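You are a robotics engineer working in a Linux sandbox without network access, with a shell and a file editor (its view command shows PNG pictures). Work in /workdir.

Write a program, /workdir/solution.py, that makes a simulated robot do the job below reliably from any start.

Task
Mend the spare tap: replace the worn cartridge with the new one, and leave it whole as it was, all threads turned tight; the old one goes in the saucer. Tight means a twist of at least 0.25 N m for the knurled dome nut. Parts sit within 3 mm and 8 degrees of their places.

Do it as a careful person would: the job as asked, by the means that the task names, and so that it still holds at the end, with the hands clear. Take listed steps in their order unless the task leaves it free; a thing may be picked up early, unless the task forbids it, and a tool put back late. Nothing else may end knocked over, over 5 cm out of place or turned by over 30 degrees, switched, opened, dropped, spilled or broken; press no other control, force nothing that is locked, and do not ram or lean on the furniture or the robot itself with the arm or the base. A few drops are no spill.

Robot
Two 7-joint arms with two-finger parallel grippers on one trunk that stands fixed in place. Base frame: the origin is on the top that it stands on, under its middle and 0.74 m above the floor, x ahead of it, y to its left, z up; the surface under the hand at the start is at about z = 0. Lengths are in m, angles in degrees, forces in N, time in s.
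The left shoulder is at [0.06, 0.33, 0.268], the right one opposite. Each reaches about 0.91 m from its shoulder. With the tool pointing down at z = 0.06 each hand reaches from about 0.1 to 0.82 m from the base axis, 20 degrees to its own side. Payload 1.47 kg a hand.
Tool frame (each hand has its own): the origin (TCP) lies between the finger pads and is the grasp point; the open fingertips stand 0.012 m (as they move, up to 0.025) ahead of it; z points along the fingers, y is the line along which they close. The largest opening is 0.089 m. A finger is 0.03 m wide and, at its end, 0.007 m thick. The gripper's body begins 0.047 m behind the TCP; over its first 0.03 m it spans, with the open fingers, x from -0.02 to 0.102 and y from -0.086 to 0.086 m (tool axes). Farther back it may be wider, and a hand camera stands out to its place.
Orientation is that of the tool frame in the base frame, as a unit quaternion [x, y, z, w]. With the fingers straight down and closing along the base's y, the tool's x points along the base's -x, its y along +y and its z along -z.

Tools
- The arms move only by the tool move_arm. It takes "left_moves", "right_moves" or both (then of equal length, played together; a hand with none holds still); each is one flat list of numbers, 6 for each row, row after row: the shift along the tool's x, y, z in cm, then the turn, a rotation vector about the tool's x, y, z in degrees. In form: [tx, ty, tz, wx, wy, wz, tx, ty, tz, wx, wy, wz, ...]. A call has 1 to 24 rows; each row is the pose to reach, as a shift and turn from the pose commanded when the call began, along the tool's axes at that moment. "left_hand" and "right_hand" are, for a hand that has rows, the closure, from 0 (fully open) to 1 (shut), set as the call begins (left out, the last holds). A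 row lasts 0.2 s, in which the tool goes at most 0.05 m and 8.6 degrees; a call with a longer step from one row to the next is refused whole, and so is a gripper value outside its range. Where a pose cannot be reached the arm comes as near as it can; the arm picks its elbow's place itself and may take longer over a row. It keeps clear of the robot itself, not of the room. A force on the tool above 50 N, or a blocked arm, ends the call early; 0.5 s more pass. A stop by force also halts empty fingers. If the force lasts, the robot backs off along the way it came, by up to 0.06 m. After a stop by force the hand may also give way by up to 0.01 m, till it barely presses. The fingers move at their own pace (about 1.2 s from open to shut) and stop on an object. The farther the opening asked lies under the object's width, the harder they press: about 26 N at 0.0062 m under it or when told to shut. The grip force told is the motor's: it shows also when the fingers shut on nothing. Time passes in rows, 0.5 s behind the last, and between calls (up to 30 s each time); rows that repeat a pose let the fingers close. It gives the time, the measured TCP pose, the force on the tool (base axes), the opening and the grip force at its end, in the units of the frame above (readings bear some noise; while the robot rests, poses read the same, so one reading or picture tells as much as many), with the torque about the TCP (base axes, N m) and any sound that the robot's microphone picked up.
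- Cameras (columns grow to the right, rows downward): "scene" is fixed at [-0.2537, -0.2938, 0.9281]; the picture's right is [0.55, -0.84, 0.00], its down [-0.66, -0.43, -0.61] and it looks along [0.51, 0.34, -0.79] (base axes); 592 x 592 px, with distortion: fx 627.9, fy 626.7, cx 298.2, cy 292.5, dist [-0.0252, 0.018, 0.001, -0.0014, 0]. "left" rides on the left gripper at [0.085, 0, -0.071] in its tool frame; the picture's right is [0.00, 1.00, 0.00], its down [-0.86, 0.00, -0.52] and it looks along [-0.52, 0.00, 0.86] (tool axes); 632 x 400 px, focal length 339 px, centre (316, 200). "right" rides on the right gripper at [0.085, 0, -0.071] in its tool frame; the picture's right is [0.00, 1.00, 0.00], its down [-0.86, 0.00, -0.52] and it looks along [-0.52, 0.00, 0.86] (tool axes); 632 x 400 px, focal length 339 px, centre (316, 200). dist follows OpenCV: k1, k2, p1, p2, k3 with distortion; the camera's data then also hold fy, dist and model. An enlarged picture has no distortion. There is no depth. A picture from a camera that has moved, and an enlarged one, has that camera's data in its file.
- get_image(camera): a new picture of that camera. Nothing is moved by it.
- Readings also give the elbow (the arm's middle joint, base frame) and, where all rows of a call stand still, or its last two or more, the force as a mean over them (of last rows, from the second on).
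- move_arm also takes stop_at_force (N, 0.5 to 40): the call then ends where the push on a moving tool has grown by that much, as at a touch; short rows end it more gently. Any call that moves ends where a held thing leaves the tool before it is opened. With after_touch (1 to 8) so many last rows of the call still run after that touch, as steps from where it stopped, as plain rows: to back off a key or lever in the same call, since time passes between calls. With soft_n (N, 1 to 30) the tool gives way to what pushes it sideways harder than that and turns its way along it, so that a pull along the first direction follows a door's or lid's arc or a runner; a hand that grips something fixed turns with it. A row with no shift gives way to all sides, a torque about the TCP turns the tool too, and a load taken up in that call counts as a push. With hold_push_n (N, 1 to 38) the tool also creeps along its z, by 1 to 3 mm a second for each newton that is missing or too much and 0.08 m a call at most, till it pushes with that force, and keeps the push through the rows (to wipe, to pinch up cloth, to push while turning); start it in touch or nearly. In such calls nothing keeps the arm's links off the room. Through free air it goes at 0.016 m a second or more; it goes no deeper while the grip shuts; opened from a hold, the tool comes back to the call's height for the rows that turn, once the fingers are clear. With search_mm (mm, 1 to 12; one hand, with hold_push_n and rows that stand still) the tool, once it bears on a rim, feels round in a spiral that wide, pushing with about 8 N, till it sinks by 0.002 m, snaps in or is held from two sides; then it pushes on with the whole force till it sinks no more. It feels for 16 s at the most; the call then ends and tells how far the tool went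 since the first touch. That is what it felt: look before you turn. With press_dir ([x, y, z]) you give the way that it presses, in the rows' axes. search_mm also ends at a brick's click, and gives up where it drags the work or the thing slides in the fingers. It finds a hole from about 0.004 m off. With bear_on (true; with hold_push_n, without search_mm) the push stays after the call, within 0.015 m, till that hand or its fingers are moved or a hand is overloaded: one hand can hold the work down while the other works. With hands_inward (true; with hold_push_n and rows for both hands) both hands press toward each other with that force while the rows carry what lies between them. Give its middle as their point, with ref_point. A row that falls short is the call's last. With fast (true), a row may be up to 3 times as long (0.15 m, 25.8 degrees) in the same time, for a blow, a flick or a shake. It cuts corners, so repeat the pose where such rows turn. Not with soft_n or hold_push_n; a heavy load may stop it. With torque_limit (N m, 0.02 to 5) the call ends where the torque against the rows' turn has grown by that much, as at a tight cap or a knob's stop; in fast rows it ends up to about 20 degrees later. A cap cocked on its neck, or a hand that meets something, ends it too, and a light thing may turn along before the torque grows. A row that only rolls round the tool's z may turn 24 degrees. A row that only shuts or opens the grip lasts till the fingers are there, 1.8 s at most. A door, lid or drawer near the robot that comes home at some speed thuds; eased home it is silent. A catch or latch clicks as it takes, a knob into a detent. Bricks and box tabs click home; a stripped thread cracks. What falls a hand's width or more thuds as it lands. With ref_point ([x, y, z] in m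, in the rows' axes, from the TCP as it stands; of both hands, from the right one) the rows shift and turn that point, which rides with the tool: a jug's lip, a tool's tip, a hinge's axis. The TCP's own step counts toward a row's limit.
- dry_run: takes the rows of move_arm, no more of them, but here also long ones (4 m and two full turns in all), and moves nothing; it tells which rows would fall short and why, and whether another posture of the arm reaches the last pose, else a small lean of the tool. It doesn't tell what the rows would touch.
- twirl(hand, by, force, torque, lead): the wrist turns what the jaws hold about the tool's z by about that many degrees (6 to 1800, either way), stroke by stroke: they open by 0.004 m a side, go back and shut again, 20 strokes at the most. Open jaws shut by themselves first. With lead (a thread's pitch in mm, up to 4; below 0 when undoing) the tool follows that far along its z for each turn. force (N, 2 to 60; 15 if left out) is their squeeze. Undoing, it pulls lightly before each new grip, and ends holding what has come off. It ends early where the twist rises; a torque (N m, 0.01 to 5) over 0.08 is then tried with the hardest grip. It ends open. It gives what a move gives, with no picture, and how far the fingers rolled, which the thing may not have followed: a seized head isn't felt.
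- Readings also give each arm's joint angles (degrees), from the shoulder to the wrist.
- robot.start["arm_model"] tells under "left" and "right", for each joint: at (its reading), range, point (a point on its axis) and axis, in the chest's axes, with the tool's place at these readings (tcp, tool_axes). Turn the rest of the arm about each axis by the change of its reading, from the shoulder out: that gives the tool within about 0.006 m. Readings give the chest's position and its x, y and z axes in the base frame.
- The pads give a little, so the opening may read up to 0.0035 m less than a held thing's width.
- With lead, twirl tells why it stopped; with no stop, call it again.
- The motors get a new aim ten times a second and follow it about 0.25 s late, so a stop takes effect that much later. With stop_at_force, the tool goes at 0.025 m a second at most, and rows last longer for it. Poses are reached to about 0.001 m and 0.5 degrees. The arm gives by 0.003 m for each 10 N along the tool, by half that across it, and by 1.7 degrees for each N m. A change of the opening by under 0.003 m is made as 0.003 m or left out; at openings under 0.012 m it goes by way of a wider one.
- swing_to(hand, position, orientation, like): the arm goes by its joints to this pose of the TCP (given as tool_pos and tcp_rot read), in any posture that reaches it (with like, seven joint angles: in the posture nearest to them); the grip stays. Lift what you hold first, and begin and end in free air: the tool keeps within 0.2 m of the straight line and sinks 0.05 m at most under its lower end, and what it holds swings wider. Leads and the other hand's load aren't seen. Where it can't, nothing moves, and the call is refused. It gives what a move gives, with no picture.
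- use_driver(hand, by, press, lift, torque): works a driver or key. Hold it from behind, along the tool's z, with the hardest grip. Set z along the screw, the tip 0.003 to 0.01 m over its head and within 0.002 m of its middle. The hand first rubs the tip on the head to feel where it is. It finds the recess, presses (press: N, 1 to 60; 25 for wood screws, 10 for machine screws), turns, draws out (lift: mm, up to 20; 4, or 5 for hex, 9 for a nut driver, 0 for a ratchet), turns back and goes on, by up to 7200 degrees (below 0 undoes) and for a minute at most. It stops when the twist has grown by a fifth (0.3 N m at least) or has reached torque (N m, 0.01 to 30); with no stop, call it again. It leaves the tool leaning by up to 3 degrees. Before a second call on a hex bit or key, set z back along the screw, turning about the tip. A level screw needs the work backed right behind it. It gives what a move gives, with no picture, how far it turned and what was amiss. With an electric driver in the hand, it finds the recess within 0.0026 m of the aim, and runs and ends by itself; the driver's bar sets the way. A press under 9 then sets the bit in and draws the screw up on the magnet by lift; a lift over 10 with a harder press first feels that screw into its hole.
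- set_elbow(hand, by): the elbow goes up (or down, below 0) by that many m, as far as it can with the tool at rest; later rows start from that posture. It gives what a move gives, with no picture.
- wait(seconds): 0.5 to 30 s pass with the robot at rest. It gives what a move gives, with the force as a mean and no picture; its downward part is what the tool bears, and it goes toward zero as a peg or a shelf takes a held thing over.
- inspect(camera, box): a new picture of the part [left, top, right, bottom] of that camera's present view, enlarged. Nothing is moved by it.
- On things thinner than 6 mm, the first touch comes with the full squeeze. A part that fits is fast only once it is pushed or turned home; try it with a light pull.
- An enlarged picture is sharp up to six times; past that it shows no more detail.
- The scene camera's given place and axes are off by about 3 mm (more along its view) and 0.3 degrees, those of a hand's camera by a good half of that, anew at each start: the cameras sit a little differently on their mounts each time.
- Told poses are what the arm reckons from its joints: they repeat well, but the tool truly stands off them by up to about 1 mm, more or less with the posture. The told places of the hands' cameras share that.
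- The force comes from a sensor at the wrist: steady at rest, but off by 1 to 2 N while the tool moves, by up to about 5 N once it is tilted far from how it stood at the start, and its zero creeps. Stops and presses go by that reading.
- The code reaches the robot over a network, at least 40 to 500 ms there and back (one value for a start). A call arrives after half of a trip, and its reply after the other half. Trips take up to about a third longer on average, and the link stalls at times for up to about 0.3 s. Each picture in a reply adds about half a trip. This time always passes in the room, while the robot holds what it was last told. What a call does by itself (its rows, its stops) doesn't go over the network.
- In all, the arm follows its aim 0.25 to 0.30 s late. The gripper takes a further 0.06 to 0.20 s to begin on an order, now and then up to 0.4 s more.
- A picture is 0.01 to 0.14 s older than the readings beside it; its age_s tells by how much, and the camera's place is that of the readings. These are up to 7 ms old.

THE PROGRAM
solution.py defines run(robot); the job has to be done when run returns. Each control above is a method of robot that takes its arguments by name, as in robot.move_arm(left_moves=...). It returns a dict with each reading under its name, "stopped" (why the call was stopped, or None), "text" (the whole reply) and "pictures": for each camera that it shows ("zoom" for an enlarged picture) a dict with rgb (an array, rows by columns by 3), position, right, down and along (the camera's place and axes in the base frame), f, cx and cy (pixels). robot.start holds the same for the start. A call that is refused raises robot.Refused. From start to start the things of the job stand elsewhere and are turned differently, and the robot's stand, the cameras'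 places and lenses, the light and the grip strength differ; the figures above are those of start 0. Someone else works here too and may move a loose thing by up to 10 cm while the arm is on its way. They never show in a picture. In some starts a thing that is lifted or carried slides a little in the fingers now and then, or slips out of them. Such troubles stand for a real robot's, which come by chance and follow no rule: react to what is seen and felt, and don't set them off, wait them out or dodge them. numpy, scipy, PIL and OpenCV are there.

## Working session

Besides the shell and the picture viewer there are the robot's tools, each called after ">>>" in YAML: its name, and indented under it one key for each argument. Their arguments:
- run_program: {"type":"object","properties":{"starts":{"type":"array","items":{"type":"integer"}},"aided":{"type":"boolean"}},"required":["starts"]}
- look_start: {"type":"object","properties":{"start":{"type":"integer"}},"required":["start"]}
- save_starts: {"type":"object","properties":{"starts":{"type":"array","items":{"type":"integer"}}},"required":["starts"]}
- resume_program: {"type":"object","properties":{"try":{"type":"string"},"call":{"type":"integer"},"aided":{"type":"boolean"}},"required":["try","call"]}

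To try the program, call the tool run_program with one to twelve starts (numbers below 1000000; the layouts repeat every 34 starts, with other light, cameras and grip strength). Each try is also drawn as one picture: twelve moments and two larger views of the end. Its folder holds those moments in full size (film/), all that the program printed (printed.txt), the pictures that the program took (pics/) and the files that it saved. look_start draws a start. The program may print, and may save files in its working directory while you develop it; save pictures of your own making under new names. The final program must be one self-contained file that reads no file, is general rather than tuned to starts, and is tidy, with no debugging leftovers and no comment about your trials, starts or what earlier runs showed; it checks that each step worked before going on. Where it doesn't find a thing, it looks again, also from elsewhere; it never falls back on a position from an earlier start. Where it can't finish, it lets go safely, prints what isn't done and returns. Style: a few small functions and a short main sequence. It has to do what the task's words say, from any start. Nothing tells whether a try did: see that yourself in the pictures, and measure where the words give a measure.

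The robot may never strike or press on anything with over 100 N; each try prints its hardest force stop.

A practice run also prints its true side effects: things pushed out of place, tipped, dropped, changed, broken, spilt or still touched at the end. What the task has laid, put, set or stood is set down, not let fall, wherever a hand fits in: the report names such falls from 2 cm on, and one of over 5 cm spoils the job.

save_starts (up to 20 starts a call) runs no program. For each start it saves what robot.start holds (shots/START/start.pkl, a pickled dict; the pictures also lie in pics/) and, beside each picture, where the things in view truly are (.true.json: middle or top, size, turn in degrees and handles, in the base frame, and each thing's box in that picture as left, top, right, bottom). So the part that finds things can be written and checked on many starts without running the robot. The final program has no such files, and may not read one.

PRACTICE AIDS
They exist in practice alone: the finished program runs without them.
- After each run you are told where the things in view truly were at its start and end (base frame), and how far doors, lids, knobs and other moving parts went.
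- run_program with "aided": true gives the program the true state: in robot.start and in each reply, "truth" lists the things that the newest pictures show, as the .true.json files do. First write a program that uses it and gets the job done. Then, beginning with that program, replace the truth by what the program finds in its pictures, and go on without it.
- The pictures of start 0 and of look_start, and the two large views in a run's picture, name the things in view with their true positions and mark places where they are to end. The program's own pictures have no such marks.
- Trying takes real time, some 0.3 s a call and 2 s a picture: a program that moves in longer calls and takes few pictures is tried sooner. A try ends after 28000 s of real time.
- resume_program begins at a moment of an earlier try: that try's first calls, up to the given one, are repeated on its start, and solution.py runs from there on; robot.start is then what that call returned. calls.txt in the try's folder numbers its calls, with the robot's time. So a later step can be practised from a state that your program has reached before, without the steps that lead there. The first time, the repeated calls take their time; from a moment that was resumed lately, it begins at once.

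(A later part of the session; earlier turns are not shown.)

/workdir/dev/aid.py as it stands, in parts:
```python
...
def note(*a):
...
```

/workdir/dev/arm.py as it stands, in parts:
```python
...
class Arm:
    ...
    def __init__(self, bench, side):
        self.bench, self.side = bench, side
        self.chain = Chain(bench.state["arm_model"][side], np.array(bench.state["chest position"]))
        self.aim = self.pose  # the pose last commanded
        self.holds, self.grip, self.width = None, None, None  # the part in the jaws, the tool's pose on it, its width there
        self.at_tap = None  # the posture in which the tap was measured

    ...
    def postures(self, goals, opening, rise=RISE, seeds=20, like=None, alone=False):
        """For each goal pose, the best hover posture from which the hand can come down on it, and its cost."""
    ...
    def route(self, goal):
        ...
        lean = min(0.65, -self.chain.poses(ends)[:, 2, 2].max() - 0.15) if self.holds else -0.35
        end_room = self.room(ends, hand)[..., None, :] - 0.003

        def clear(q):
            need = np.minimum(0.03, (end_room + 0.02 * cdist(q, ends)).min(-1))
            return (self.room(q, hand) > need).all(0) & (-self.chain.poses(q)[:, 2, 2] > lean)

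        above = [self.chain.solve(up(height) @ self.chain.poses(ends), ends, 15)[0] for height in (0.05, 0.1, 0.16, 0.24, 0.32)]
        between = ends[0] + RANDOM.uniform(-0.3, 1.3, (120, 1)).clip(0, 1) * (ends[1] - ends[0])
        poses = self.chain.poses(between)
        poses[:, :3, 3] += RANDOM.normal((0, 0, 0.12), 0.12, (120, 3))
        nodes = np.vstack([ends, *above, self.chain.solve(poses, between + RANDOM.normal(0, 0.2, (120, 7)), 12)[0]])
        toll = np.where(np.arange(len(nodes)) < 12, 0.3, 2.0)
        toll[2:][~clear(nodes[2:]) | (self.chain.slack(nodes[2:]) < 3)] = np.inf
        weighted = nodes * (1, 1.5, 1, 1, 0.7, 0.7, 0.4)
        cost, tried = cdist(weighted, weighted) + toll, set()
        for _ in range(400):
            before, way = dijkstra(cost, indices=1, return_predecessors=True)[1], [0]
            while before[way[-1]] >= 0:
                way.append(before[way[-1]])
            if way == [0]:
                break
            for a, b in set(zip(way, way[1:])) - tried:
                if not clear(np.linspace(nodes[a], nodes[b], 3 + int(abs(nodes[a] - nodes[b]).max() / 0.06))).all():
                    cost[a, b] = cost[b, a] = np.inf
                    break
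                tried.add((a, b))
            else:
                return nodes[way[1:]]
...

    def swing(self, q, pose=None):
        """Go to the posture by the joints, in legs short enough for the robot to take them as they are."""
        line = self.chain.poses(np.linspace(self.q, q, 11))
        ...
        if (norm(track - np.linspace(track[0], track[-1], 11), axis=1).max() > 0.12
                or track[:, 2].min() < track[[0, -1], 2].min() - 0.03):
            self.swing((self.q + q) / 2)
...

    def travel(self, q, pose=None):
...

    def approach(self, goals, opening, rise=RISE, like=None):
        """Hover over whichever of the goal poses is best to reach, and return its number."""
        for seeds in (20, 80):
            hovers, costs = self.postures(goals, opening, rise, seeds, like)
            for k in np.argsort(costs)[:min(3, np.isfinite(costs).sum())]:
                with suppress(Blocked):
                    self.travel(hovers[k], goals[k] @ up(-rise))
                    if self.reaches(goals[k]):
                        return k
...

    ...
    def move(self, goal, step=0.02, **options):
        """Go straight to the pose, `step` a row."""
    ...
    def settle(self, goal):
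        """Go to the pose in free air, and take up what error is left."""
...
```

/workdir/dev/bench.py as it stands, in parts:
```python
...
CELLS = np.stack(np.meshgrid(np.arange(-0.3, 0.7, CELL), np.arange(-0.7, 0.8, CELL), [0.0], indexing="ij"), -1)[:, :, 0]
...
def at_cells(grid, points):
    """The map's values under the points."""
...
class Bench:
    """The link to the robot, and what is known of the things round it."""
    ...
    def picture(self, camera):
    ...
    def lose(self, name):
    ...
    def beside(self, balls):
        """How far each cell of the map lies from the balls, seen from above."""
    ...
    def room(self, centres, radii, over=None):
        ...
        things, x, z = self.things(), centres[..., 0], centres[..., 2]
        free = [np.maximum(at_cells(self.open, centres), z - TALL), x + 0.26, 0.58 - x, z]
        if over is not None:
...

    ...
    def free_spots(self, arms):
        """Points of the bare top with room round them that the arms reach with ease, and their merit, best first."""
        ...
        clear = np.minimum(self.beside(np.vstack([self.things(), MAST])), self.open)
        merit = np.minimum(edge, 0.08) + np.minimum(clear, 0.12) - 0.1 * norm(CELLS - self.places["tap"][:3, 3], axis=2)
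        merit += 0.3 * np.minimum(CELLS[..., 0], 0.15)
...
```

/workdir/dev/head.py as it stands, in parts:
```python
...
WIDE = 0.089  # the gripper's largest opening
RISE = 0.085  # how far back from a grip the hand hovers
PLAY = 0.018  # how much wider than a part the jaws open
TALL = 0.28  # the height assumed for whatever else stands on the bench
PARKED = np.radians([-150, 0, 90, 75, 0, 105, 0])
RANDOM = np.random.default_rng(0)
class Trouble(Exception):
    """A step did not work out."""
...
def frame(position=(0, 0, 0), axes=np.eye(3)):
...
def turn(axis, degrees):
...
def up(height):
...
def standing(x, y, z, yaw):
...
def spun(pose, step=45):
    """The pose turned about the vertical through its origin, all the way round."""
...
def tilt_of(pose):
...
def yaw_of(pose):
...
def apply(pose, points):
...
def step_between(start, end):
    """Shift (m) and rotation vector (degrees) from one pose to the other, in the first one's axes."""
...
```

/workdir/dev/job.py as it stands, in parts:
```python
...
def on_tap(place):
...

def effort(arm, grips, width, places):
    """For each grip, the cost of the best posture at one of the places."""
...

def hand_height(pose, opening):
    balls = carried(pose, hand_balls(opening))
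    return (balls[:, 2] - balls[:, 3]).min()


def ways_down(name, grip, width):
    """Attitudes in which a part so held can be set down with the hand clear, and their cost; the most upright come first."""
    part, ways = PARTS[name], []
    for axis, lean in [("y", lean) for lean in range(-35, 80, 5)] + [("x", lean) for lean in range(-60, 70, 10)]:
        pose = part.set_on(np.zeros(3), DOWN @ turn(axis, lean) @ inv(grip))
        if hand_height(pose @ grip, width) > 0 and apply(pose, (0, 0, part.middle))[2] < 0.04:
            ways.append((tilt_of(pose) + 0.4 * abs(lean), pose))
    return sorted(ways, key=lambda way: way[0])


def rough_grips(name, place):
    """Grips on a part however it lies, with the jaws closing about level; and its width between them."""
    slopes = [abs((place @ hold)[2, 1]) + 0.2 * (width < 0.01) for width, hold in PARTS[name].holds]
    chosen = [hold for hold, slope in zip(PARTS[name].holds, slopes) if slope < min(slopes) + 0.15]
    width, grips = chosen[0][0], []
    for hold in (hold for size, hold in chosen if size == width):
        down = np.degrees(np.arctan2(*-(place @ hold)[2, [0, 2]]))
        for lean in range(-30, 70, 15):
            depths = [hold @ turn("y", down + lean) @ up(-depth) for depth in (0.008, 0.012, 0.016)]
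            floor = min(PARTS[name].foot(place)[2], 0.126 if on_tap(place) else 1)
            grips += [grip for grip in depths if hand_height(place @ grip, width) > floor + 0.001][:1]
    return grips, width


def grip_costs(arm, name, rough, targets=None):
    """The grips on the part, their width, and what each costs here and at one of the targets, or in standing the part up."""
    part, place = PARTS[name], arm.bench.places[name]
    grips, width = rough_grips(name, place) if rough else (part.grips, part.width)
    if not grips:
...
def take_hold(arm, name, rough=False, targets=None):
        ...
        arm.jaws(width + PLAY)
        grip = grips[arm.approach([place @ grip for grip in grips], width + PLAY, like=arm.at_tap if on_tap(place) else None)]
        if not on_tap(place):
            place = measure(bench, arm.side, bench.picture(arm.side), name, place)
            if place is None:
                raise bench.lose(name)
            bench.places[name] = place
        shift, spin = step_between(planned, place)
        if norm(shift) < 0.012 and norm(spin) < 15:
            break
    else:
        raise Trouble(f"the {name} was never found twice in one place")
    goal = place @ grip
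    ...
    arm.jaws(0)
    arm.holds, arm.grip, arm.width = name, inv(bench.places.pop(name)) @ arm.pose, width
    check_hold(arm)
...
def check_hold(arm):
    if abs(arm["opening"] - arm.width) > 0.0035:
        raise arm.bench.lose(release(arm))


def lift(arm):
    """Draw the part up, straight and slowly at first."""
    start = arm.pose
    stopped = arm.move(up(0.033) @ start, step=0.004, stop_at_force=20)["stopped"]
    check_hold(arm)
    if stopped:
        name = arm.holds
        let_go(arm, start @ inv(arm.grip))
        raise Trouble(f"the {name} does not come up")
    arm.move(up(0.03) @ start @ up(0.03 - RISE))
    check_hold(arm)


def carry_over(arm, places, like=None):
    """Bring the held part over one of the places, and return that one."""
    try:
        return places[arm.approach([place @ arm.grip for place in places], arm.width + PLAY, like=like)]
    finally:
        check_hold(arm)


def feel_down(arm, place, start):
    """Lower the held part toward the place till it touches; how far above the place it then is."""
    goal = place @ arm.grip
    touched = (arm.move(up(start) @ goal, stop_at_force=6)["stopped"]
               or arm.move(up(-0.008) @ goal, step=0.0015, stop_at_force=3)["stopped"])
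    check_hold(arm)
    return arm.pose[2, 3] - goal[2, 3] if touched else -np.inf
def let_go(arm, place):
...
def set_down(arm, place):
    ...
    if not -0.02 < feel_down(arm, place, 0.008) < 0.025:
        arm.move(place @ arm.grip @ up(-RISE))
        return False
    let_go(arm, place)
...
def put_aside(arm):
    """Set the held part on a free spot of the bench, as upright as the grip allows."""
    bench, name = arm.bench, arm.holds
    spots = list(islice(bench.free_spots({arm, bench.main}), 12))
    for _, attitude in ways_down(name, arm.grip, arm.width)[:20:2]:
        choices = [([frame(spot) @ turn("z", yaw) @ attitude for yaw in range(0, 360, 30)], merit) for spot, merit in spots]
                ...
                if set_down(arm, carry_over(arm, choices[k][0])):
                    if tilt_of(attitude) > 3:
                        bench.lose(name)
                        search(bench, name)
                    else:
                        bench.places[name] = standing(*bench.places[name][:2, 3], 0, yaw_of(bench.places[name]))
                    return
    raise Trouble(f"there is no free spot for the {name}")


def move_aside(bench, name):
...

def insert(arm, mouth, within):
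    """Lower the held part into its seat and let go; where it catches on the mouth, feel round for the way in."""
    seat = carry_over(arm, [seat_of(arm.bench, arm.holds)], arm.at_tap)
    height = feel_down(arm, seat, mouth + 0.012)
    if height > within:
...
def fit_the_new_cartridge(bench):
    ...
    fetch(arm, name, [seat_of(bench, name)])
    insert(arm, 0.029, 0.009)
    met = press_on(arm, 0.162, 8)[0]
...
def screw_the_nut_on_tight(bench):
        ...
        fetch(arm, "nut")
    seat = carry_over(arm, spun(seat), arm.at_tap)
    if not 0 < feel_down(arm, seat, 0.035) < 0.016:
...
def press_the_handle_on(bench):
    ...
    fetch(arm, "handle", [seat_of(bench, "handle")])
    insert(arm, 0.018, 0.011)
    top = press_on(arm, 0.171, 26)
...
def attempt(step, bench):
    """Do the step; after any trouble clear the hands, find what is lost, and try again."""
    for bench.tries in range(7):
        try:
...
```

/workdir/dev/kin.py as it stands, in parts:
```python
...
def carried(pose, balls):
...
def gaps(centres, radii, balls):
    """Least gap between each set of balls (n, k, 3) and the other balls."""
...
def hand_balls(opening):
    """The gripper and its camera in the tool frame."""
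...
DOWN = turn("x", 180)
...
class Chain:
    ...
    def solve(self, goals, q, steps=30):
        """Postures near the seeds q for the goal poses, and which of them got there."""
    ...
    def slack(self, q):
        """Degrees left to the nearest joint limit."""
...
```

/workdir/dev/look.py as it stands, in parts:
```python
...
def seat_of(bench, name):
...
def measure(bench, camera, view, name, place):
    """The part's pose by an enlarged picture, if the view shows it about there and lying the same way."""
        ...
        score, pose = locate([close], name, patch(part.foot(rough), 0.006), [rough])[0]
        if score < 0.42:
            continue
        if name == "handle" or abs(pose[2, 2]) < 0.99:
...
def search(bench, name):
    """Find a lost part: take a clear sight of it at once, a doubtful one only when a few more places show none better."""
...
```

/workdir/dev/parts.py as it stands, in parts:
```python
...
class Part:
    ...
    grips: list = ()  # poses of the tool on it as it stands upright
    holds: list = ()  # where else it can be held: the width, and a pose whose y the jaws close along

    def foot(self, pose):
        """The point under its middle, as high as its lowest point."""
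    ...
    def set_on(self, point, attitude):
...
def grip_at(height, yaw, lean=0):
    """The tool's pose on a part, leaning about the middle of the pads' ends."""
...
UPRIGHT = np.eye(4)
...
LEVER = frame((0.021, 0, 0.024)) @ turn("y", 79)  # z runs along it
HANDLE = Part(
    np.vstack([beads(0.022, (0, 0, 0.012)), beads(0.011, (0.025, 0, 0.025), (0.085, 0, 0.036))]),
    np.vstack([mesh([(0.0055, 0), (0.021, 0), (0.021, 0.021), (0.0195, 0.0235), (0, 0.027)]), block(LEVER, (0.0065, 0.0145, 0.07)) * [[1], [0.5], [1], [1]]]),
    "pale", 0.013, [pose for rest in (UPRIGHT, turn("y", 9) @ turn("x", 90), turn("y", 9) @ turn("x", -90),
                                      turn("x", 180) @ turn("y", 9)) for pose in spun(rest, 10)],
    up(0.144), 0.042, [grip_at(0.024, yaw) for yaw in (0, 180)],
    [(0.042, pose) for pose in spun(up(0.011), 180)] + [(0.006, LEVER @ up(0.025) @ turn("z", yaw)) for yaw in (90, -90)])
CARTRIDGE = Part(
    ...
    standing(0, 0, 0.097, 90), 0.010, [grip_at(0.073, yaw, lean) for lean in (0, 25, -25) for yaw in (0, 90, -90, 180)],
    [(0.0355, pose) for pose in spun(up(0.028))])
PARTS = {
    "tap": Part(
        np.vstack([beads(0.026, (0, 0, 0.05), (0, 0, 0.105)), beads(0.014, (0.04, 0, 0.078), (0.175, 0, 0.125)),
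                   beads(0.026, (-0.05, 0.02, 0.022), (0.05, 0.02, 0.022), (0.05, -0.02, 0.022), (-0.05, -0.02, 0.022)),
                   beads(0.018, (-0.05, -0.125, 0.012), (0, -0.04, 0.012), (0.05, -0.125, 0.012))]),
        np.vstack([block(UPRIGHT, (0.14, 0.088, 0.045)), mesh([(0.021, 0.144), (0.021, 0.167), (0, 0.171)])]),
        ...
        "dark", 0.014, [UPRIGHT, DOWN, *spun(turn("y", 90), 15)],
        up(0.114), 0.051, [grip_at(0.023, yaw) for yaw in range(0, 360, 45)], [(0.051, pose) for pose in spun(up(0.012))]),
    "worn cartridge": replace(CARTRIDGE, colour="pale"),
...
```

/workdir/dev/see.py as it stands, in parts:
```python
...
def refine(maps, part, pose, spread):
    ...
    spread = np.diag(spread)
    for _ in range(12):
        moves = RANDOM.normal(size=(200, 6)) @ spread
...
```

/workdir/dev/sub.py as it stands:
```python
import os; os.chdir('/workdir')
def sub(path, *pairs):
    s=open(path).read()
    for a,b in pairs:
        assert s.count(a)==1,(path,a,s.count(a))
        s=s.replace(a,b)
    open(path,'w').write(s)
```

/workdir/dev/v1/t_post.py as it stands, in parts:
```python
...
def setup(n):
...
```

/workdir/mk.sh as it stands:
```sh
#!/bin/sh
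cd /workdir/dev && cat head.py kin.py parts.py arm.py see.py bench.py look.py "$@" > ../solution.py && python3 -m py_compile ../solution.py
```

```bash
cd /workdir/dev && mkdir -p v2 && cp head.py kin.py parts.py arm.py see.py bench.py look.py job.py aid.py v2/ && python3 - <<'E'
from sub import sub
sub('parts.py',
('''    holds: list = ()  # where else it can be held: the width, and a pose whose y the jaws close along
''','''    draw: float = 0  # how far it has to rise from its seat to come free
    body: tuple = ()  # its round body: the width, and the heights between which it can be held
'''),
('''    up(0.144), 0.042, [grip_at(0.024, yaw) for yaw in (0, 180)],
    [(0.042, pose) for pose in spun(up(0.011), 180)] + [(0.006, LEVER @ up(0.025) @ turn("z", yaw)) for yaw in (90, -90)])''',
'''    up(0.144), 0.042, [grip_at(0.024, yaw) for yaw in (0, 180)], 0.018, (0.042, 0, 0.021))'''),
('''    [(0.0355, pose) for pose in spun(up(0.028))])''','''    0.029, (0.0355, 0.019, 0.039))'''),
(''', [(0.051, pose) for pose in spun(up(0.012))]),''',''', 0.048, (0.051, 0, 0.022)),'''),
)
sub('arm.py',
('''        between = ends[0] + RANDOM.uniform(-0.3, 1.3, (120, 1)).clip(0, 1) * (ends[1] - ends[0])
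        poses = self.chain.poses(between)
        poses[:, :3, 3] += RANDOM.normal((0, 0, 0.12), 0.12, (120, 3))
        nodes = np.vstack([ends, *above, self.chain.solve(poses, between + RANDOM.normal(0, 0.2, (120, 7)), 12)[0]])
        toll = np.where(np.arange(len(nodes)) < 12, 0.3, 2.0)
        toll[2:][~clear(nodes[2:]) | (self.chain.slack(nodes[2:]) < 3)] = np.inf
        weighted = nodes * (1, 1.5, 1, 1, 0.7, 0.7, 0.4)
        cost, tried = cdist(weighted, weighted) + toll, set()
        for _ in range(400):
''','''        count = 500 if self.holds else 150
        between = ends[0] + RANDOM.uniform(-0.2, 1.2, (count, 7)).clip(0, 1)[:, [0, 0, 0, 0, 0, 0, 6]] * (ends[1] - ends[0])
        poses = self.chain.poses(between)
        poses[:, :2, 3] += RANDOM.normal(0, 0.07, (count, 2))
        poses[:, 2, 3] = 0.05 + RANDOM.exponential(0.08 if self.holds else 0.25, count)
        nodes = np.vstack([*above, self.chain.solve(poses, between + RANDOM.normal(0, 0.1, (count, 7)), 12)[0]])
        nodes = np.vstack([ends, nodes[clear(nodes) & (self.chain.slack(nodes) > 3)]])
        weighted, track = nodes * (1, 1.5, 1, 1, 0.7, 0.7, 0.4), self.chain.poses(nodes)[:, :3, 3]
        cost, tried = cdist(weighted, weighted) + 4 * cdist(track, track) + 0.3, set()
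        if self.holds:
            cost *= track[:, 2, None] + track[:, 2]  # a part is carried low
        for _ in range(1000):
'''),
("max() / 0.06)","max() / 0.04)"),
('''        """Go to the posture by the joints, in legs short enough for the robot to take them as they are."""''',
'''        """Go to the posture by the joints, in legs short enough to be taken as planned, and gently with a part."""'''),
('''                or track[:, 2].min() < track[[0, -1], 2].min() - 0.03):''',
'''                or track[:, 2].min() < track[[0, -1], 2].min() - 0.03 or self.holds and norm(track[-1] - track[0]) > 0.09):'''),
)
sub('bench.py',
('''        free = [np.maximum(at_cells(self.open, centres), z - TALL), x + 0.26, 0.58 - x, z]''',
'''        tall = [at_cells(self.open, centres), at_cells(self.open, centres - z[..., None] * (SLANT, 0, 0)), z - TALL]
        free = [np.max(tall, 0), x + 0.26, 0.58 - x, z]'''),
)
sub('head.py',('''TALL = 0.28  # the height assumed for whatever else stands on the bench
''','''TALL, SLANT = 0.28, 0.4  # the leaflet's height, and how it leans back; assumed for whatever else stands on the bench
'''))
sub('job.py',
('''def hand_height(pose, opening):
    balls = carried(pose, hand_balls(opening))
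    return (balls[:, 2] - balls[:, 3]).min()
''','''def lowest(pose, balls):
    return (apply(pose, balls[:, :3])[:, 2] - balls[:, 3]).min()
'''),
('''    """Attitudes in which a part so held can be set down with the hand clear, and their cost; the most upright come first."""
    part, ways = PARTS[name], []
    for axis, lean in [("y", lean) for lean in range(-35, 80, 5)] + [("x", lean) for lean in range(-60, 70, 10)]:
        pose = part.set_on(np.zeros(3), DOWN @ turn(axis, lean) @ inv(grip))
        if hand_height(pose @ grip, width) > 0 and apply(pose, (0, 0, part.middle))[2] < 0.04:
            ways.append((tilt_of(pose) + 0.4 * abs(lean), pose))
    return sorted(ways, key=lambda way: way[0])
''','''    """Attitudes in which a part so held can be set down and comes to rest, and their cost; the most upright come first."""
    part, hand, ways = PARTS[name], hand_balls(width), []
    for lean in range(-35, 80, 5):
        pose = part.set_on(np.zeros(3), DOWN @ turn("y", lean) @ inv(grip))
        tilt = tilt_of(pose)
        rest = 90 * round(tilt / 90)
        steady = tilt < 0.5 * np.degrees(np.arctan2(width / 2, part.middle)) + 5 or abs(tilt - rest) < 12
        if steady and lowest(pose @ grip, hand) > -0.004 and (name != "handle" or abs(pose[2, 0]) < 0.3):
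            ways.append((rest + abs(tilt - rest) + 0.007 * lean ** 2, pose))
    return sorted(ways, key=lambda way: way[0])
'''),
('''    """Grips on a part however it lies, with the jaws closing about level; and its width between them."""
    slopes = [abs((place @ hold)[2, 1]) + 0.2 * (width < 0.01) for width, hold in PARTS[name].holds]
    chosen = [hold for hold, slope in zip(PARTS[name].holds, slopes) if slope < min(slopes) + 0.15]
    width, grips = chosen[0][0], []
    for hold in (hold for size, hold in chosen if size == width):
        down = np.degrees(np.arctan2(*-(place @ hold)[2, [0, 2]]))
        for lean in range(-30, 70, 15):
            depths = [hold @ turn("y", down + lean) @ up(-depth) for depth in (0.008, 0.012, 0.016)]
            floor = min(PARTS[name].foot(place)[2], 0.126 if on_tap(place) else 1)
            grips += [grip for grip in depths if hand_height(place @ grip, width) > floor + 0.001][:1]
    return grips, width
''','''    """Grips across a part's round body, however it lies, with the jaws closing about level."""
    part, grips = PARTS[name], []
    width, *heights = part.body
    axis, hand = np.linspace((0, 0, heights[0]), (0, 0, heights[1]), 11), carried(up(0.003), hand_balls(width + PLAY))
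    floor = min(part.foot(place)[2], 0.126)

    def purchase(grip):
        """How much of the body lies between the pads."""
        x, _, z = apply(inv(grip), axis).T
        clear = lowest(place @ grip, hand) > floor and gaps(apply(inv(grip), part.edges[None, :, 0]), 0, hand)[0] > 0.001
        return clear * ((abs(x) < 0.013) & (z < 0.019)).mean() + 0.001 * grip[2, 3] - 0.5 * abs(x.mean())

    level = np.degrees(np.arctan2(place[2, 1], place[2, 0])) if tilt_of(place) > 15 else 0
    for hold in spun(frame(axis[5]) @ turn("z", level), 90 if name == "handle" else 45):
        if abs((place @ hold)[2, 1]) < 0.2:
            down = np.degrees(np.arctan2(*-(place @ hold)[2, [0, 2]]))
            for lean in range(-30, 70, 15):
                grip = max((hold @ turn("y", down + lean) @ frame((side, 0, -depth))
                            for depth in np.arange(0.01, 0.03, 0.003) for side in np.arange(-0.016, 0.017, 0.004)), key=purchase)
                grips += [grip] * bool(purchase(grip) > 0.3)
    return grips
'''),
('''    grips, width = rough_grips(name, place) if rough else (part.grips, part.width)''',
'''    grips, width = (rough_grips(name, place), part.body[0]) if rough else (part.grips, part.width)'''),
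('''            place = measure(bench, arm.side, bench.picture(arm.side), name, place)
            if place is None:
                raise bench.lose(name)
            bench.places[name] = place
        shift, spin = step_between(planned, place)
        if norm(shift) < 0.012 and norm(spin) < 15:
            break
''','''            place = measure(bench, arm.side, bench.picture(arm.side), name, place)
            if place is None:
                raise bench.lose(name)
        shift, spin = step_between(planned, place)
        if norm(shift) < 0.012 and norm(spin) < 15:
            bench.places[name] = place = planned if tilt_of(planned) > 1 else place
            break
        bench.places[name] = place
'''),
("> 0.0035:\n        raise arm.bench.lose","> 0.0045:\n        raise arm.bench.lose"),
('''    """Draw the part up, straight and slowly at first."""
    start = arm.pose
    stopped = arm.move(up(0.033) @ start, step=0.004, stop_at_force=20)["stopped"]
    check_hold(arm)
    if stopped:
        name = arm.holds
        let_go(arm, start @ inv(arm.grip))
        raise Trouble(f"the {name} does not come up")
    arm.move(up(0.03) @ start @ up(0.03 - RISE))
    check_hold(arm)


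def carry_over(arm, places, like=None):
    """Bring the held part over one of the places, and return that one."""
    try:
        return places[arm.approach([place @ arm.grip for place in places], arm.width + PLAY, like=like)]
    finally:
        check_hold(arm)


def feel_down(arm, place, start):
    """Lower the held part toward the place till it touches; how far above the place it then is."""
    goal = place @ arm.grip
    touched = (arm.move(up(start) @ goal, stop_at_force=6)["stopped"]
               or arm.move(up(-0.008) @ goal, step=0.0015, stop_at_force=3)["stopped"])
''','''    """Draw the part up, straight and slowly, till it is free."""
    name, place = arm.holds, arm.pose @ inv(arm.grip)
    stopped = arm.move(up(headroom(name, place)) @ arm.pose, step=0.004, stop_at_force=20)["stopped"]
    check_hold(arm)
    if stopped:
        arm.move(place @ arm.grip, stop_at_force=20)
        let_go(arm, place)
        arm.bench.lose(name)
        raise Trouble(f"the {name} does not come up")


def carry_over(arm, places):
    """Bring the held part over one of the places, and return that one."""
    hover = up(headroom(arm.holds, places[0]))
    try:
        return places[arm.approach([place @ arm.grip for place in places], arm.width + PLAY, hover)]
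    finally:
        check_hold(arm)


def feel_down(arm, place, start):
    """Lower the held part toward the place till it touches; how far above the place it then is."""
    goal = place @ arm.grip
    arm.settle(up(headroom(arm.holds, place)) @ goal)
    touched = (arm.move(up(start) @ goal, stop_at_force=6)["stopped"]
               or arm.move(up(-0.008) @ goal, step=0.0015, stop_at_force=3)["stopped"])
'''),
('''def effort(arm''','''def headroom(name, place):
    """How high above its place a part is carried in and out."""
    return PARTS[name].draw + 0.02 if on_tap(place) else 0.04


def effort(arm'''),
('''        arm.move(place @ arm.grip @ up(-RISE))
        return False''','''        arm.move(up(0.04) @ place @ arm.grip)
        return False'''),
('''    for _, attitude in ways_down(name, arm.grip, arm.width)[:20:2]:''','''    for _, attitude in ways_down(name, arm.grip, arm.width):'''),
('''                    if tilt_of(attitude) > 3:
                        bench.lose(name)
                        search(bench, name)
                    else:
                        bench.places[name] = standing(*bench.places[name][:2, 3], 0, yaw_of(bench.places[name]))
                    return
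''','''                    bench.places[name] = standing(*bench.places[name][:2, 3], 0, yaw_of(bench.places[name]))
                    if rough:
                        bench.lose(name)
                    return
'''),
('''    bench, name = arm.bench, arm.holds
    spots =''','''    bench, name = arm.bench, arm.holds
    rough = arm.rough
    spots ='''),
('''    arm.holds, arm.grip, arm.width = name, inv(bench.places.pop(name)) @ arm.pose, width''',
'''    arm.holds, arm.grip, arm.width, arm.rough = name, inv(bench.places.pop(name)) @ arm.pose, width, rough'''),
('''    lift(arm)
    put_aside(arm)


def fetch''','''    lift(arm)
    put_aside(arm)
    search(bench, name)


def fetch'''),
('''        grip = grips[arm.approach([place @ grip for grip in grips], width + PLAY, like=arm.at_tap if on_tap(place) else None)]''',
'''        grip = grips[arm.approach([place @ grip for grip in grips], width + PLAY)]'''),
('''def insert(arm, mouth, within):''','''def insert(arm, within):'''),
('''    seat = carry_over(arm, [seat_of(arm.bench, arm.holds)], arm.at_tap)
    height = feel_down(arm, seat, mouth + 0.012)''','''    seat = carry_over(arm, [seat_of(arm.bench, arm.holds)])
    height = feel_down(arm, seat, PARTS[arm.holds].draw + 0.012)'''),
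("insert(arm, 0.029, 0.009)","insert(arm, 0.009)"),("insert(arm, 0.018, 0.011)","insert(arm, 0.011)"),
("carry_over(arm, spun(seat), arm.at_tap)","carry_over(arm, spun(seat))"),
("in range(7):","in range(12):"),
)
sub('arm.py',
('''    def approach(self, goals, opening, rise=RISE, like=None):
        """Hover over whichever of the goal poses is best to reach, and return its number."""
        for seeds in (20, 80):
            hovers, costs = self.postures(goals, opening, rise, seeds, like)
            for k in np.argsort(costs)[:min(3, np.isfinite(costs).sum())]:
                with suppress(Blocked):
                    self.travel(hovers[k], goals[k] @ up(-rise))
''','''    def approach(self, goals, opening, above=None, rise=RISE):
        """Hover at whichever of the goal poses is best to reach (`above` it, or back by `rise`), and return its number."""
        like = self.at_tap if goals[0][2, 3] > 0.11 and rise else None
        for seeds in (20, 80):
            hovers, costs = self.postures(goals, opening, rise, seeds, like)
            for k in np.argsort(costs)[:min(3, np.isfinite(costs).sum())]:
                pose = goals[k] @ up(-rise) if above is None else above @ goals[k]
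                with suppress(Blocked):
                    self.travel(self.chain.solve(pose, hovers[[k]])[0][0], pose)
'''),
('''        self.at_tap = None''','''        self.rough = False  # whether that is a makeshift grip
        self.at_tap = None'''),
)
sub('look.py',("        if score < 0.42:\n            continue","        if score < (0.42 if abs(place[2, 2]) > 0.99 else 0.33):\n            continue"))
sub('bench.py',("- 0.1 * norm(CELLS - self.places","- 0.2 * norm(CELLS - self.places"))
E
cat > t_right.py <<'E'
from t_post import *
from solution import *
f,b=setup(int(sys.argv[1])); b.low=(b.open>0); b.bare=b.low&(CELLS[...,0]>-0.06)&(CELLS[...,0]<0.58)&(abs(CELLS[...,1])<0.65)
for a in b.arms: b.bare&=b.beside(a.chain.column)>0.02
b.main=arm=b.arms[1]
spots=list(islice(b.free_spots([arm]),12)); print([s[:2].round(2).tolist() for s,m in spots])
for name,att in (('new cartridge',turn('y',90)),('nut',turn('y',90)),('nut',DOWN),('handle',HANDLE.rests[36]),('handle',HANDLE.rests[72]),('handle',HANDLE.rests[108]),('nut',UPRIGHT),('handle',UPRIGHT),('new cartridge',UPRIGHT)):
    keep=dict(b.places); t=time.time()
    b.places[name]=place=PARTS[name].set_on(spots[0][0],turn('z',RANDOM.uniform(0,360))@att)
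    grips,width,costs=grip_costs(arm,name,True); k=costs.argmin(); g=grips[k]
    lean=lambda p:(round(np.degrees(np.arctan2(p[2,0],-p[2,2]))),round(np.degrees(np.arcsin(p[2,1]))))
    ways=ways_down(name,g,width); del b.places[name]
    print(name,'tilt %.0f'%tilt_of(place),len(grips),'grips; width',width,'pick lean',lean(place@g),'tip',(apply(g,(0,0,.022))*1000).round(),'cost %.1f'%costs[k],'%.1fs'%(time.time()-t))
    for c,a in ways[:3]:
        t=time.time(); cs=[effort(arm,[g],width,[frame(s)@turn('z',y)@a for y in range(0,360,30)])[0] for s,m in spots]
        print('    tilt %.0f'%tilt_of(a),lean(a@g),'hand %.1f'%(1000*lowest(a@g,hand_balls(width))),np.round(cs),'%.1fs'%(time.time()-t))
    b.places=keep
E
cd .. && ./mk.sh job.py aid.py && cd dev && python3 t_right.py 2
```

```text
[[0.26, 0.51], [0.3, 0.52], [0.23, 0.54], [0.27, 0.55], [0.34, 0.53], [0.19, 0.57], [0.31, 0.56], [0.38, 0.53], [0.35, 0.57], [0.42, 0.53], [0.39, 0.57], [0.15, 0.57]]
new cartridge tilt 90 14 grips; width 0.0355 pick lean (0, 0) tip [14. -0. 28.] cost 19.8 0.3sTraceback (most recent call last):
  File "<stdin>", line 2, in <module>
  File "/workdir/dev/sub.py", line 3, in sub
    s=open(path).read()
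      ~~~~^^^^^^
FileNotFoundError: [Errno 2] No such file or directory: 'parts.py'
Traceback (most recent call last):
  File "/workdir/dev/t_right.py", line 16, in <module>
    print('    tilt %.0f'%tilt_of(a),lean(a@g),'hand %.1f'%(1000*lowest(a@g,hand_balls(width))),np.round(cs),'%.1fs'%(time.time()-t))
                                                                 ^^^^^^
NameError: name 'lowest' is not defined
```

```bash
cd /workdir/dev && cat sub.py; ls /tmp/bash_jobs.*/ | tail -3; ls -t /tmp/bash_jobs.*/*/ -d | head -3; ls $(ls -t -d /tmp/bash_jobs.*/*/ | sed -n 2p)
```

```text
import os; os.chdir('/workdir')
def sub(path, *pairs):
    s=open(path).read()
    for a,b in pairs:
        assert s.count(a)==1,(path,a,s.count(a))
        s=s.replace(a,b)
    open(path,'w').write(s)
f7b93ee2a4b6
/tmp/bash_jobs.1000/f7b93ee2a4b6/
aid.py
arm.py
base.py
bench.py
data.py
drop.py
e0.py
e1.py
edge.py
fake.py
head.py
job.py
kin.py
kin_old.py
lay.py
look.py
map_000.png
meas.py
ov.py
ov2.py
parts.py
see.py
show.py
sub.py
t_close.py
t_hover.py
t_kin.py
t_post.py
t_right.py
t_see.py
t_survey.py
t_wide.py
tri.py
v1
v2
x1.py
```

```bash
cd /workdir/dev && cat > sub.py <<'E'
def sub(path, *pairs):
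    path='/workdir/dev/'+path.replace('dev/','')
    s=open(path).read()
    for a,b in pairs:
        if s.count(a)!=1: print('!!! NOT APPLIED',path,s.count(a),a[:90]); continue
        s=s.replace(a,b)
    open(path,'w').write(s)
E
python3 - <<'E'
from sub import sub
sub('parts.py',
('''    holds: list = ()  # where else it can be held: the width, and a pose whose y the jaws close along
''','''    draw: float = 0  # how far it has to rise from its seat to come free
    body: tuple = ()  # its round body: the width, and the heights between which it can be held
'''),
(''' for yaw in (0, 180)],
    [(0.042, pose) for pose in spun(up(0.011), 180)] + [(0.006, LEVER @ up(0.025) @ turn("z", yaw)) for yaw in (90, -90)])''',
''' for yaw in (0, 180)], 0.018, (0.042, 0, 0.021))'''),
('''    [(0.0355, pose) for pose in spun(up(0.028))])''','''    0.029, (0.0355, 0.019, 0.039))'''),
(''', [(0.051, pose) for pose in spun(up(0.012))]),''',''', 0.048, (0.051, 0, 0.022)),'''),
)
sub('arm.py',
('''        between = ends[0] + RANDOM.uniform(-0.3, 1.3, (120, 1)).clip(0, 1) * (ends[1] - ends[0])
        poses = self.chain.poses(between)
        poses[:, :3, 3] += RANDOM.normal((0, 0, 0.12), 0.12, (120, 3))
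        nodes = np.vstack([ends, *above, self.chain.solve(poses, between + RANDOM.normal(0, 0.2, (120, 7)), 12)[0]])
        toll = np.where(np.arange(len(nodes)) < 12, 0.3, 2.0)
        toll[2:][~clear(nodes[2:]) | (self.chain.slack(nodes[2:]) < 3)] = np.inf
        weighted = nodes * (1, 1.5, 1, 1, 0.7, 0.7, 0.4)
        cost, tried = cdist(weighted, weighted) + toll, set()
        for _ in range(400):
''','''        count = 500 if self.holds else 150
        between = ends[0] + RANDOM.uniform(-0.2, 1.2, (count, 2)).clip(0, 1).repeat([6, 1], 1) * (ends[1] - ends[0])
        poses = self.chain.poses(between)
        poses[:, :2, 3] += RANDOM.normal(0, 0.07, (count, 2))
        poses[:, 2, 3] = 0.05 + RANDOM.exponential(0.08 if self.holds else 0.25, count)
        nodes = np.vstack([*above, self.chain.solve(poses, between + RANDOM.normal(0, 0.1, (count, 7)), 12)[0]])
        nodes = np.vstack([ends, nodes[clear(nodes) & (self.chain.slack(nodes) > 3)]])
        weighted, track = nodes * (1, 1.5, 1, 1, 0.7, 0.7, 0.4), self.chain.poses(nodes)[:, :3, 3]
        cost, tried = cdist(weighted, weighted) + 4 * cdist(track, track) + 0.3, set()
        if self.holds:
            cost *= track[:, 2, None] + track[:, 2]  # a part is carried low
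        for _ in range(1000):
'''),
("max() / 0.06)","max() / 0.04)"),
('''        """Go to the posture by the joints, in legs short enough for the robot to take them as they are."""''',
'''        """Go to the posture by the joints, in legs short enough to be taken as planned, and gently with a part."""'''),
('''.min() - 0.03):''','''.min() - 0.03 or self.holds and norm(track[-1] - track[0]) > 0.09):'''),
('''    def approach(self, goals, opening, rise=RISE, like=None):
        """Hover over whichever of the goal poses is best to reach, and return its number."""
''','''    def approach(self, goals, opening, above=None, rise=RISE):
        """Hover at whichever of the goal poses is best to reach (`above` it, or back by `rise`), and return its number."""
        like = self.at_tap if goals[0][2, 3] > 0.11 and rise else None
'''),
('''                with suppress(Blocked):
                    self.travel(hovers[k], goals[k] @ up(-rise))
''','''                pose = goals[k] @ up(-rise) if above is None else above @ goals[k]
                with suppress(Blocked):
                    self.travel(self.chain.solve(pose, hovers[[k]])[0][0], pose)
'''),
('''        self.at_tap = None''','''        self.rough = False  # whether that is a makeshift grip
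        self.at_tap = None'''),
)
sub('bench.py',
('''        free = [np.maximum(at_cells(self.open, centres), z - TALL), x + 0.26, 0.58 - x, z]''',
'''        tall = [at_cells(self.open, centres), at_cells(self.open, centres - z[..., None] * (SLANT, 0, 0)), z - TALL]
        free = [np.max(tall, 0), x + 0.26, 0.58 - x, z]'''),
("- 0.1 * norm(CELLS - self.places","- 0.2 * norm(CELLS - self.places"))
sub('head.py',('''TALL = 0.28  # the height assumed for whatever else stands on the bench
''','''TALL, SLANT = 0.28, 0.4  # the leaflet's height, and how it leans back; assumed for whatever else stands on the bench
'''))
sub('look.py',("        if score < 0.42:\n            continue","        if score < (0.42 if abs(place[2, 2]) > 0.99 else 0.33):\n            continue"))
s=open('job.py').read()
def between(a,b,new):
    global s
    i=s.index(a); j=s.index(b,i); s=s[:i]+new+s[j:]
between('def hand_height','def grip_costs','''def lowest(pose, balls):
    return (apply(pose, balls[:, :3])[:, 2] - balls[:, 3]).min()


def ways_down(name, grip, width):
    """Attitudes in which a part so held can be set down and comes to rest, and their cost; the most upright come first."""
    part, hand, ways = PARTS[name], hand_balls(width), []
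    for lean in range(-35, 80, 5):
        pose = part.set_on(np.zeros(3), DOWN @ turn("y", lean) @ inv(grip))
        tilt = tilt_of(pose)
        rest = 90 * round(tilt / 90)
        steady = tilt < 0.5 * np.degrees(np.arctan2(width / 2, part.middle)) + 5 or abs(tilt - rest) < 12
        if steady and lowest(pose @ grip, hand) > -0.004 and (name != "handle" or abs(pose[2, 0]) < 0.3):
            ways.append((rest + abs(tilt - rest) + 0.007 * lean ** 2, pose))
    return sorted(ways, key=lambda way: way[0])


def rough_grips(name, place):
    """Grips across a part's round body, however it lies, with the jaws closing about level."""
    part, grips = PARTS[name], []
    width, *heights = part.body
    axis, hand = np.linspace((0, 0, heights[0]), (0, 0, heights[1]), 11), carried(up(0.003), hand_balls(width + PLAY))
    floor = min(part.foot(place)[2], 0.126)

    def purchase(grip):
        """How much of the body lies between the pads."""
        x, _, z = apply(inv(grip), axis).T
        clear = lowest(place @ grip, hand) > floor and gaps(apply(inv(grip), part.edges[None, :, 0]), 0, hand)[0] > 0.001
        return clear * ((abs(x) < 0.013) & (z < 0.019)).mean() - 0.5 * abs(x.mean()) - 0.5 * abs(z.mean() - 0.012)

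    level = np.degrees(np.arctan2(place[2, 1], place[2, 0])) if tilt_of(place) > 15 else 0
    for hold in spun(frame(axis[5]) @ turn("z", level), 90 if name == "handle" else 45):
        if abs((place @ hold)[2, 1]) < 0.2:
            down = np.degrees(np.arctan2(*-(place @ hold)[2, [0, 2]]))
            for lean in range(-30, 70, 15):
                grip = max((hold @ turn("y", down + lean) @ frame((side, 0, -depth))
                            for depth in np.arange(0.01, 0.03, 0.003) for side in np.arange(-0.016, 0.017, 0.004)), key=purchase)
                grips += [grip] * bool(purchase(grip) > 0.3)
    return grips


''')
between('def lift(arm)','    check_hold(arm)\n    return arm.pose[2, 3] - goal','''def lift(arm):
    """Draw the part up, straight and slowly, till it is free."""
    name, place = arm.holds, arm.pose @ inv(arm.grip)
    stopped = arm.move(up(headroom(name, place)) @ arm.pose, step=0.004, stop_at_force=20)["stopped"]
    check_hold(arm)
    if stopped:
        arm.move(place @ arm.grip, stop_at_force=20)
        let_go(arm, place)
        arm.bench.lose(name)
        raise Trouble(f"the {name} does not come up")


def carry_over(arm, places):
    """Bring the held part over one of the places, and return that one."""
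    try:
        return places[arm.approach([place @ arm.grip for place in places], arm.width + PLAY, up(headroom(arm.holds, places[0])))]
    finally:
        check_hold(arm)


def feel_down(arm, place, start):
    """Lower the held part toward the place till it touches; how far above the place it then is."""
    goal = place @ arm.grip
    arm.settle(up(headroom(arm.holds, place)) @ goal)
    touched = (arm.move(up(start) @ goal, stop_at_force=6)["stopped"]
               or arm.move(up(-0.008) @ goal, step=0.0015, stop_at_force=3)["stopped"])
''')
between('                    if tilt_of(attitude) > 3:','    raise Trouble(f"there is no free spot','''                    bench.places[name] = standing(*bench.places[name][:2, 3], 0, yaw_of(bench.places[name]))
                    return bench.lose(name) if arm.rough else None
''')
open('job.py','w').write(s)
sub('job.py',
('''rough_grips(name, place) if rough''','''(rough_grips(name, place), part.body[0]) if rough'''),
('''            bench.places[name] = place
        shift, spin = step_between(planned, place)
        if norm(shift) < 0.012 and norm(spin) < 15:
            break
''','''        shift, spin = step_between(planned, place)
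        there = norm(shift) < 0.012 and norm(spin) < 15
        bench.places[name] = place = planned if there and tilt_of(planned) > 1 else place
        if there:
            break
'''),
("> 0.0035:\n        raise arm.bench.lose","> 0.0045:\n        raise arm.bench.lose"),
('''def effort(arm''','''def headroom(name, place):
    """How high above its place a part is carried in and out."""
    return PARTS[name].draw + 0.02 if on_tap(place) else 0.04


def effort(arm'''),
('''        arm.move(place @ arm.grip @ up(-RISE))
''','''        arm.move(up(0.04) @ place @ arm.grip)
'''),
('''arm.width)[:20:2]:''','''arm.width):'''),
('''arm.width = name, inv(bench.places.pop(name)) @ arm.pose, width''','''arm.width, arm.rough = name, inv(bench.places.pop(name)) @ arm.pose, width, rough'''),
('''    put_aside(arm)


def fetch''','''    put_aside(arm)
    search(bench, name)


def fetch'''),
(''', like=arm.at_tap if on_tap(place) else None)]''',''')]'''),
('''def insert(arm, mouth, within):''','''def insert(arm, within):'''),
('''arm.holds)], arm.at_tap)
    height = feel_down(arm, seat, mouth + 0.012)''','''arm.holds)])
    height = feel_down(arm, seat, PARTS[arm.holds].draw + 0.012)'''),
("insert(arm, 0.029, 0.009)","insert(arm, 0.009)"),("insert(arm, 0.018, 0.011)","insert(arm, 0.011)"),
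("carry_over(arm, spun(seat), arm.at_tap)","carry_over(arm, spun(seat))"),
("in range(7):","in range(12):"),
)
E
cd .. && ./mk.sh job.py aid.py && cd dev && python3 t_right.py 2
```

```text
[[0.25, 0.03], [0.26, 0.51], [0.3, 0.52], [0.23, 0.54], [0.17, 0.03], [0.21, 0.03], [0.27, 0.55], [0.34, 0.53], [0.19, 0.57], [0.31, 0.56], [0.38, 0.53], [0.22, 0.5]]
new cartridge tilt 90 14 grips; width 0.0355 pick lean (-15, 0) tip [ 9. -0. 27.] cost 17.0 0.3s
    tilt 5 (70, 0) hand 13.9 [inf 27. 27. 27. inf 34. 27. 28. 27. 27. 27. 27.] 1.1s
    tilt 0 (75, 0) hand 2.2 [inf 36. 36. 35. 40. inf 35. 35. 35. 36. 36. 35.] 1.1s
    tilt 10 (65, 0) hand 15.1 [25. 21. 21. 21. 32. 27. 21. 21. 21. 22. 21. 21.] 1.1s
nut tilt 90 14 grips; width 0.051 pick lean (-15, 0) tip [ 9. -0.  9.] cost 17.5 0.2s
    tilt 5 (70, 0) hand -2.5 [inf inf inf inf inf inf inf inf inf inf inf inf] 1.1s
    tilt 10 (65, 0) hand -0.2 [31. 26. 26. 26. inf inf 26. 27. 26. 26. 27. 26.] 1.1s
    tilt 15 (60, 0) hand 2.0 [26. 20. 20. 20. 31. 27. 20. 20. 19. 20. 20. 19.] 1.0s
nut tilt 180 56 grips; width 0.051 pick lean (-30, 0) tip [-4. -4. 21.] cost 41.8 0.9s
    tilt 90 (60, 0) hand 8.6 [22. 18. 19. 19. 25. 25. 18. 19. 18. 18. 19. 18.] 1.1s
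    tilt 95 (55, 0) hand 9.6 [19. 15. 16. 16. 20. 19. 16. 16. 15. 15. 16. 16.] 1.1s
    tilt 100 (50, 0) hand 10.5 [14. 13. 13. 13. 16. 14. 13. 13. 13. 13. 13. 13.] 1.1s
handle tilt 90 14 grips; width 0.042 pick lean (-15, 0) tip [ 1. -8.  4.] cost 14.7 0.2s
    tilt 15 (60, 0) hand -3.8 [inf 21. 21. 21. inf inf 21. 21. 20. 21. 21. 21.] 1.1s
    tilt 20 (55, 0) hand -1.9 [21. 16. 16. 16. 23. 23. 16. 16. 15. 16. 16. 16.] 1.1s
    tilt 25 (50, 0) hand -0.0 [16. 13. 14. 13. 18. 17. 14. 13. 13. 13. 13. 13.] 1.1s
handle tilt 90 14 grips; width 0.042 pick lean (-15, 0) tip [1. 8. 4.] cost 15.2 0.2s
    tilt 15 (60, 0) hand -3.8 [27. 21. 21. 21. inf inf 21. 21. 20. 21. 21. 21.] 1.1s
    tilt 20 (55, 0) hand -1.9 [21. 16. 16. 16. 25. 23. 16. 16. 15. 16. 16. 16.] 1.0s
    tilt 25 (50, 0) hand -0.0 [16. 13. 13. 13. 18. 17. 13. 13. 13. 14. 13. 13.] 1.1s
handle tilt 171 28 grips; width 0.042 pick lean (-15, 9) tip [-0.  6. 18.] cost 44.4 0.4s
    tilt 95 (70, 0) hand 1.7 [inf 33. 33. 33. inf inf 33. 33. 32. 33. 33. 33.] 1.0s
    tilt 100 (65, 0) hand 2.7 [29. 25. 25. 25. inf inf 25. 25. 25. 25. 25. 24.] 1.0s
    tilt 180 (-15, 0) hand 19.7 [2. 2. 2. 2. 3. 2. 2. 2. 2. 2. 2. 2.] 1.0s
nut tilt 0 56 grips; width 0.051 pick lean (0, 0) tip [-0. -0. -1.] cost 2.3 0.9s
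    tilt 0 (0, 0) hand 0.3 [1. 2. 1. 2. 2. 1. 1. 1. 2. 1. 1. 3.] 1.2s
    tilt 5 (-5, 0) hand 1.7 [1. 1. 1. 1. 2. 1. 1. 1. 1. 1. 1. 3.] 1.2s
    tilt 5 (5, 0) hand 1.7 [1. 2. 1. 1. 2. 1. 1. 1. 1. 1. 1. 3.] 1.2s
handle tilt 0 13 grips; width 0.042 pick lean (0, 0) tip [-0.  0.  2.] cost 2.7 0.3s
    tilt 0 (0, 0) hand 1.4 [1. 2. 1. 2. 2. 1. 1. 1. 2. 1. 1. 3.] 1.1s
    tilt 5 (-5, 0) hand 2.4 [1. 1. 1. 1. 2. 1. 1. 1. 1. 1. 1. 3.] 1.2s
    tilt 5 (5, 0) hand 2.4 [1. 1. 1. 1. 2. 1. 1. 1. 1. 1. 1. 3.] 1.1s
new cartridge tilt 0 56 grips; width 0.0355 pick lean (0, 0) tip [ 0.  0. 17.] cost 1.5 1.0s
    tilt 0 (0, 0) hand 16.1 [1. 2. 1. 2. 1. 1. 1. 1. 2. 1. 1. 3.] 1.1s
    tilt 5 (-5, 0) hand 16.7 [1. 1. 1. 1. 2. 1. 1. 1. 1. 1. 1. 3.] 1.2s
    tilt 5 (5, 0) hand 16.7 [1. 1. 1. 1. 1. 1. 1. 1. 1. 1. 1. 2.] 1.1s
```

```bash
cd /workdir/dev && python3 - <<'E'
from sub import sub
sub('job.py',("lowest(place @ grip, hand) > floor and","lowest(place @ grip, hand) > floor + 0.002 and"))
E
cat > slip.py <<'E'
# ---- dev only: lets go of carried parts at random, to practise the recovery
DROP = dict(left=3, rng=None, p=0.15, high=0.35)
_logged = Bench.call
def slipping_call(self, control, **kw):
    if DROP['rng'] is None:
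        DROP['rng'] = np.random.default_rng(int(self.robot.start['pictures']['scene']['f'] * 1000))
    rng = DROP['rng']
    arm = next((a for a in self.arms if a.holds and a.side == kw.get('hand')), None)
    if control == 'swing_to' and arm and DROP['left'] and not arm.rough and rng.random() < DROP['p'] * (2 if arm.pose[2, 3] > 0.14 else 0.5):
        DROP['left'] -= 1
        step = arm.pose[:3, :3].T @ (np.array(kw['position']) - arm.pose[:3, 3]); step *= min(1, 0.06 / norm(step))
        note('DROP', arm.holds, arm.pose[:3, 3])
        r = _logged(self, 'move_arm', **{arm.side + '_moves': np.ravel([np.r_[100 * step * k / 3, 0, 0, 0] for k in (1, 2, 3)]).tolist(), arm.side + '_hand': float(1 - (arm.width + 0.02) / WIDE)})
        return {**r, 'stopped': 'slip'}
    return _logged(self, control, **kw)
Bench.call = slipping_call
_run2 = run
def run(robot):
    DROP.update(left=3, rng=None)
    _run2(robot)
E
cat > ../sm.sh <<'E'
#!/bin/sh
# compact story of runs
for r in "$@"; do for d in runs/$r*; do echo "=== $d"; grep -e '^DROP' -e measured -e examined -e 'top ' -e 'turns' -e REFUSED -e FAILED -e 'left the tool' -e 'trouble' -e '^## [a-z_]*_the_' -e move_aside -e Error $d/log.txt | uniq | sed -e 's/np.float64//g; s/  */ /g; s/F \[.*STOP/SLIP/; s/stopped (.*//; s/ is not where it should be/ lost/; s/cartridge/c./g; s/swing_to was refused: //' | cut -c1-${W:-150}; done; done
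E
chmod +x ../sm.sh; cd .. && ./mk.sh job.py aid.py slip.py
```

```text
(no output)
```

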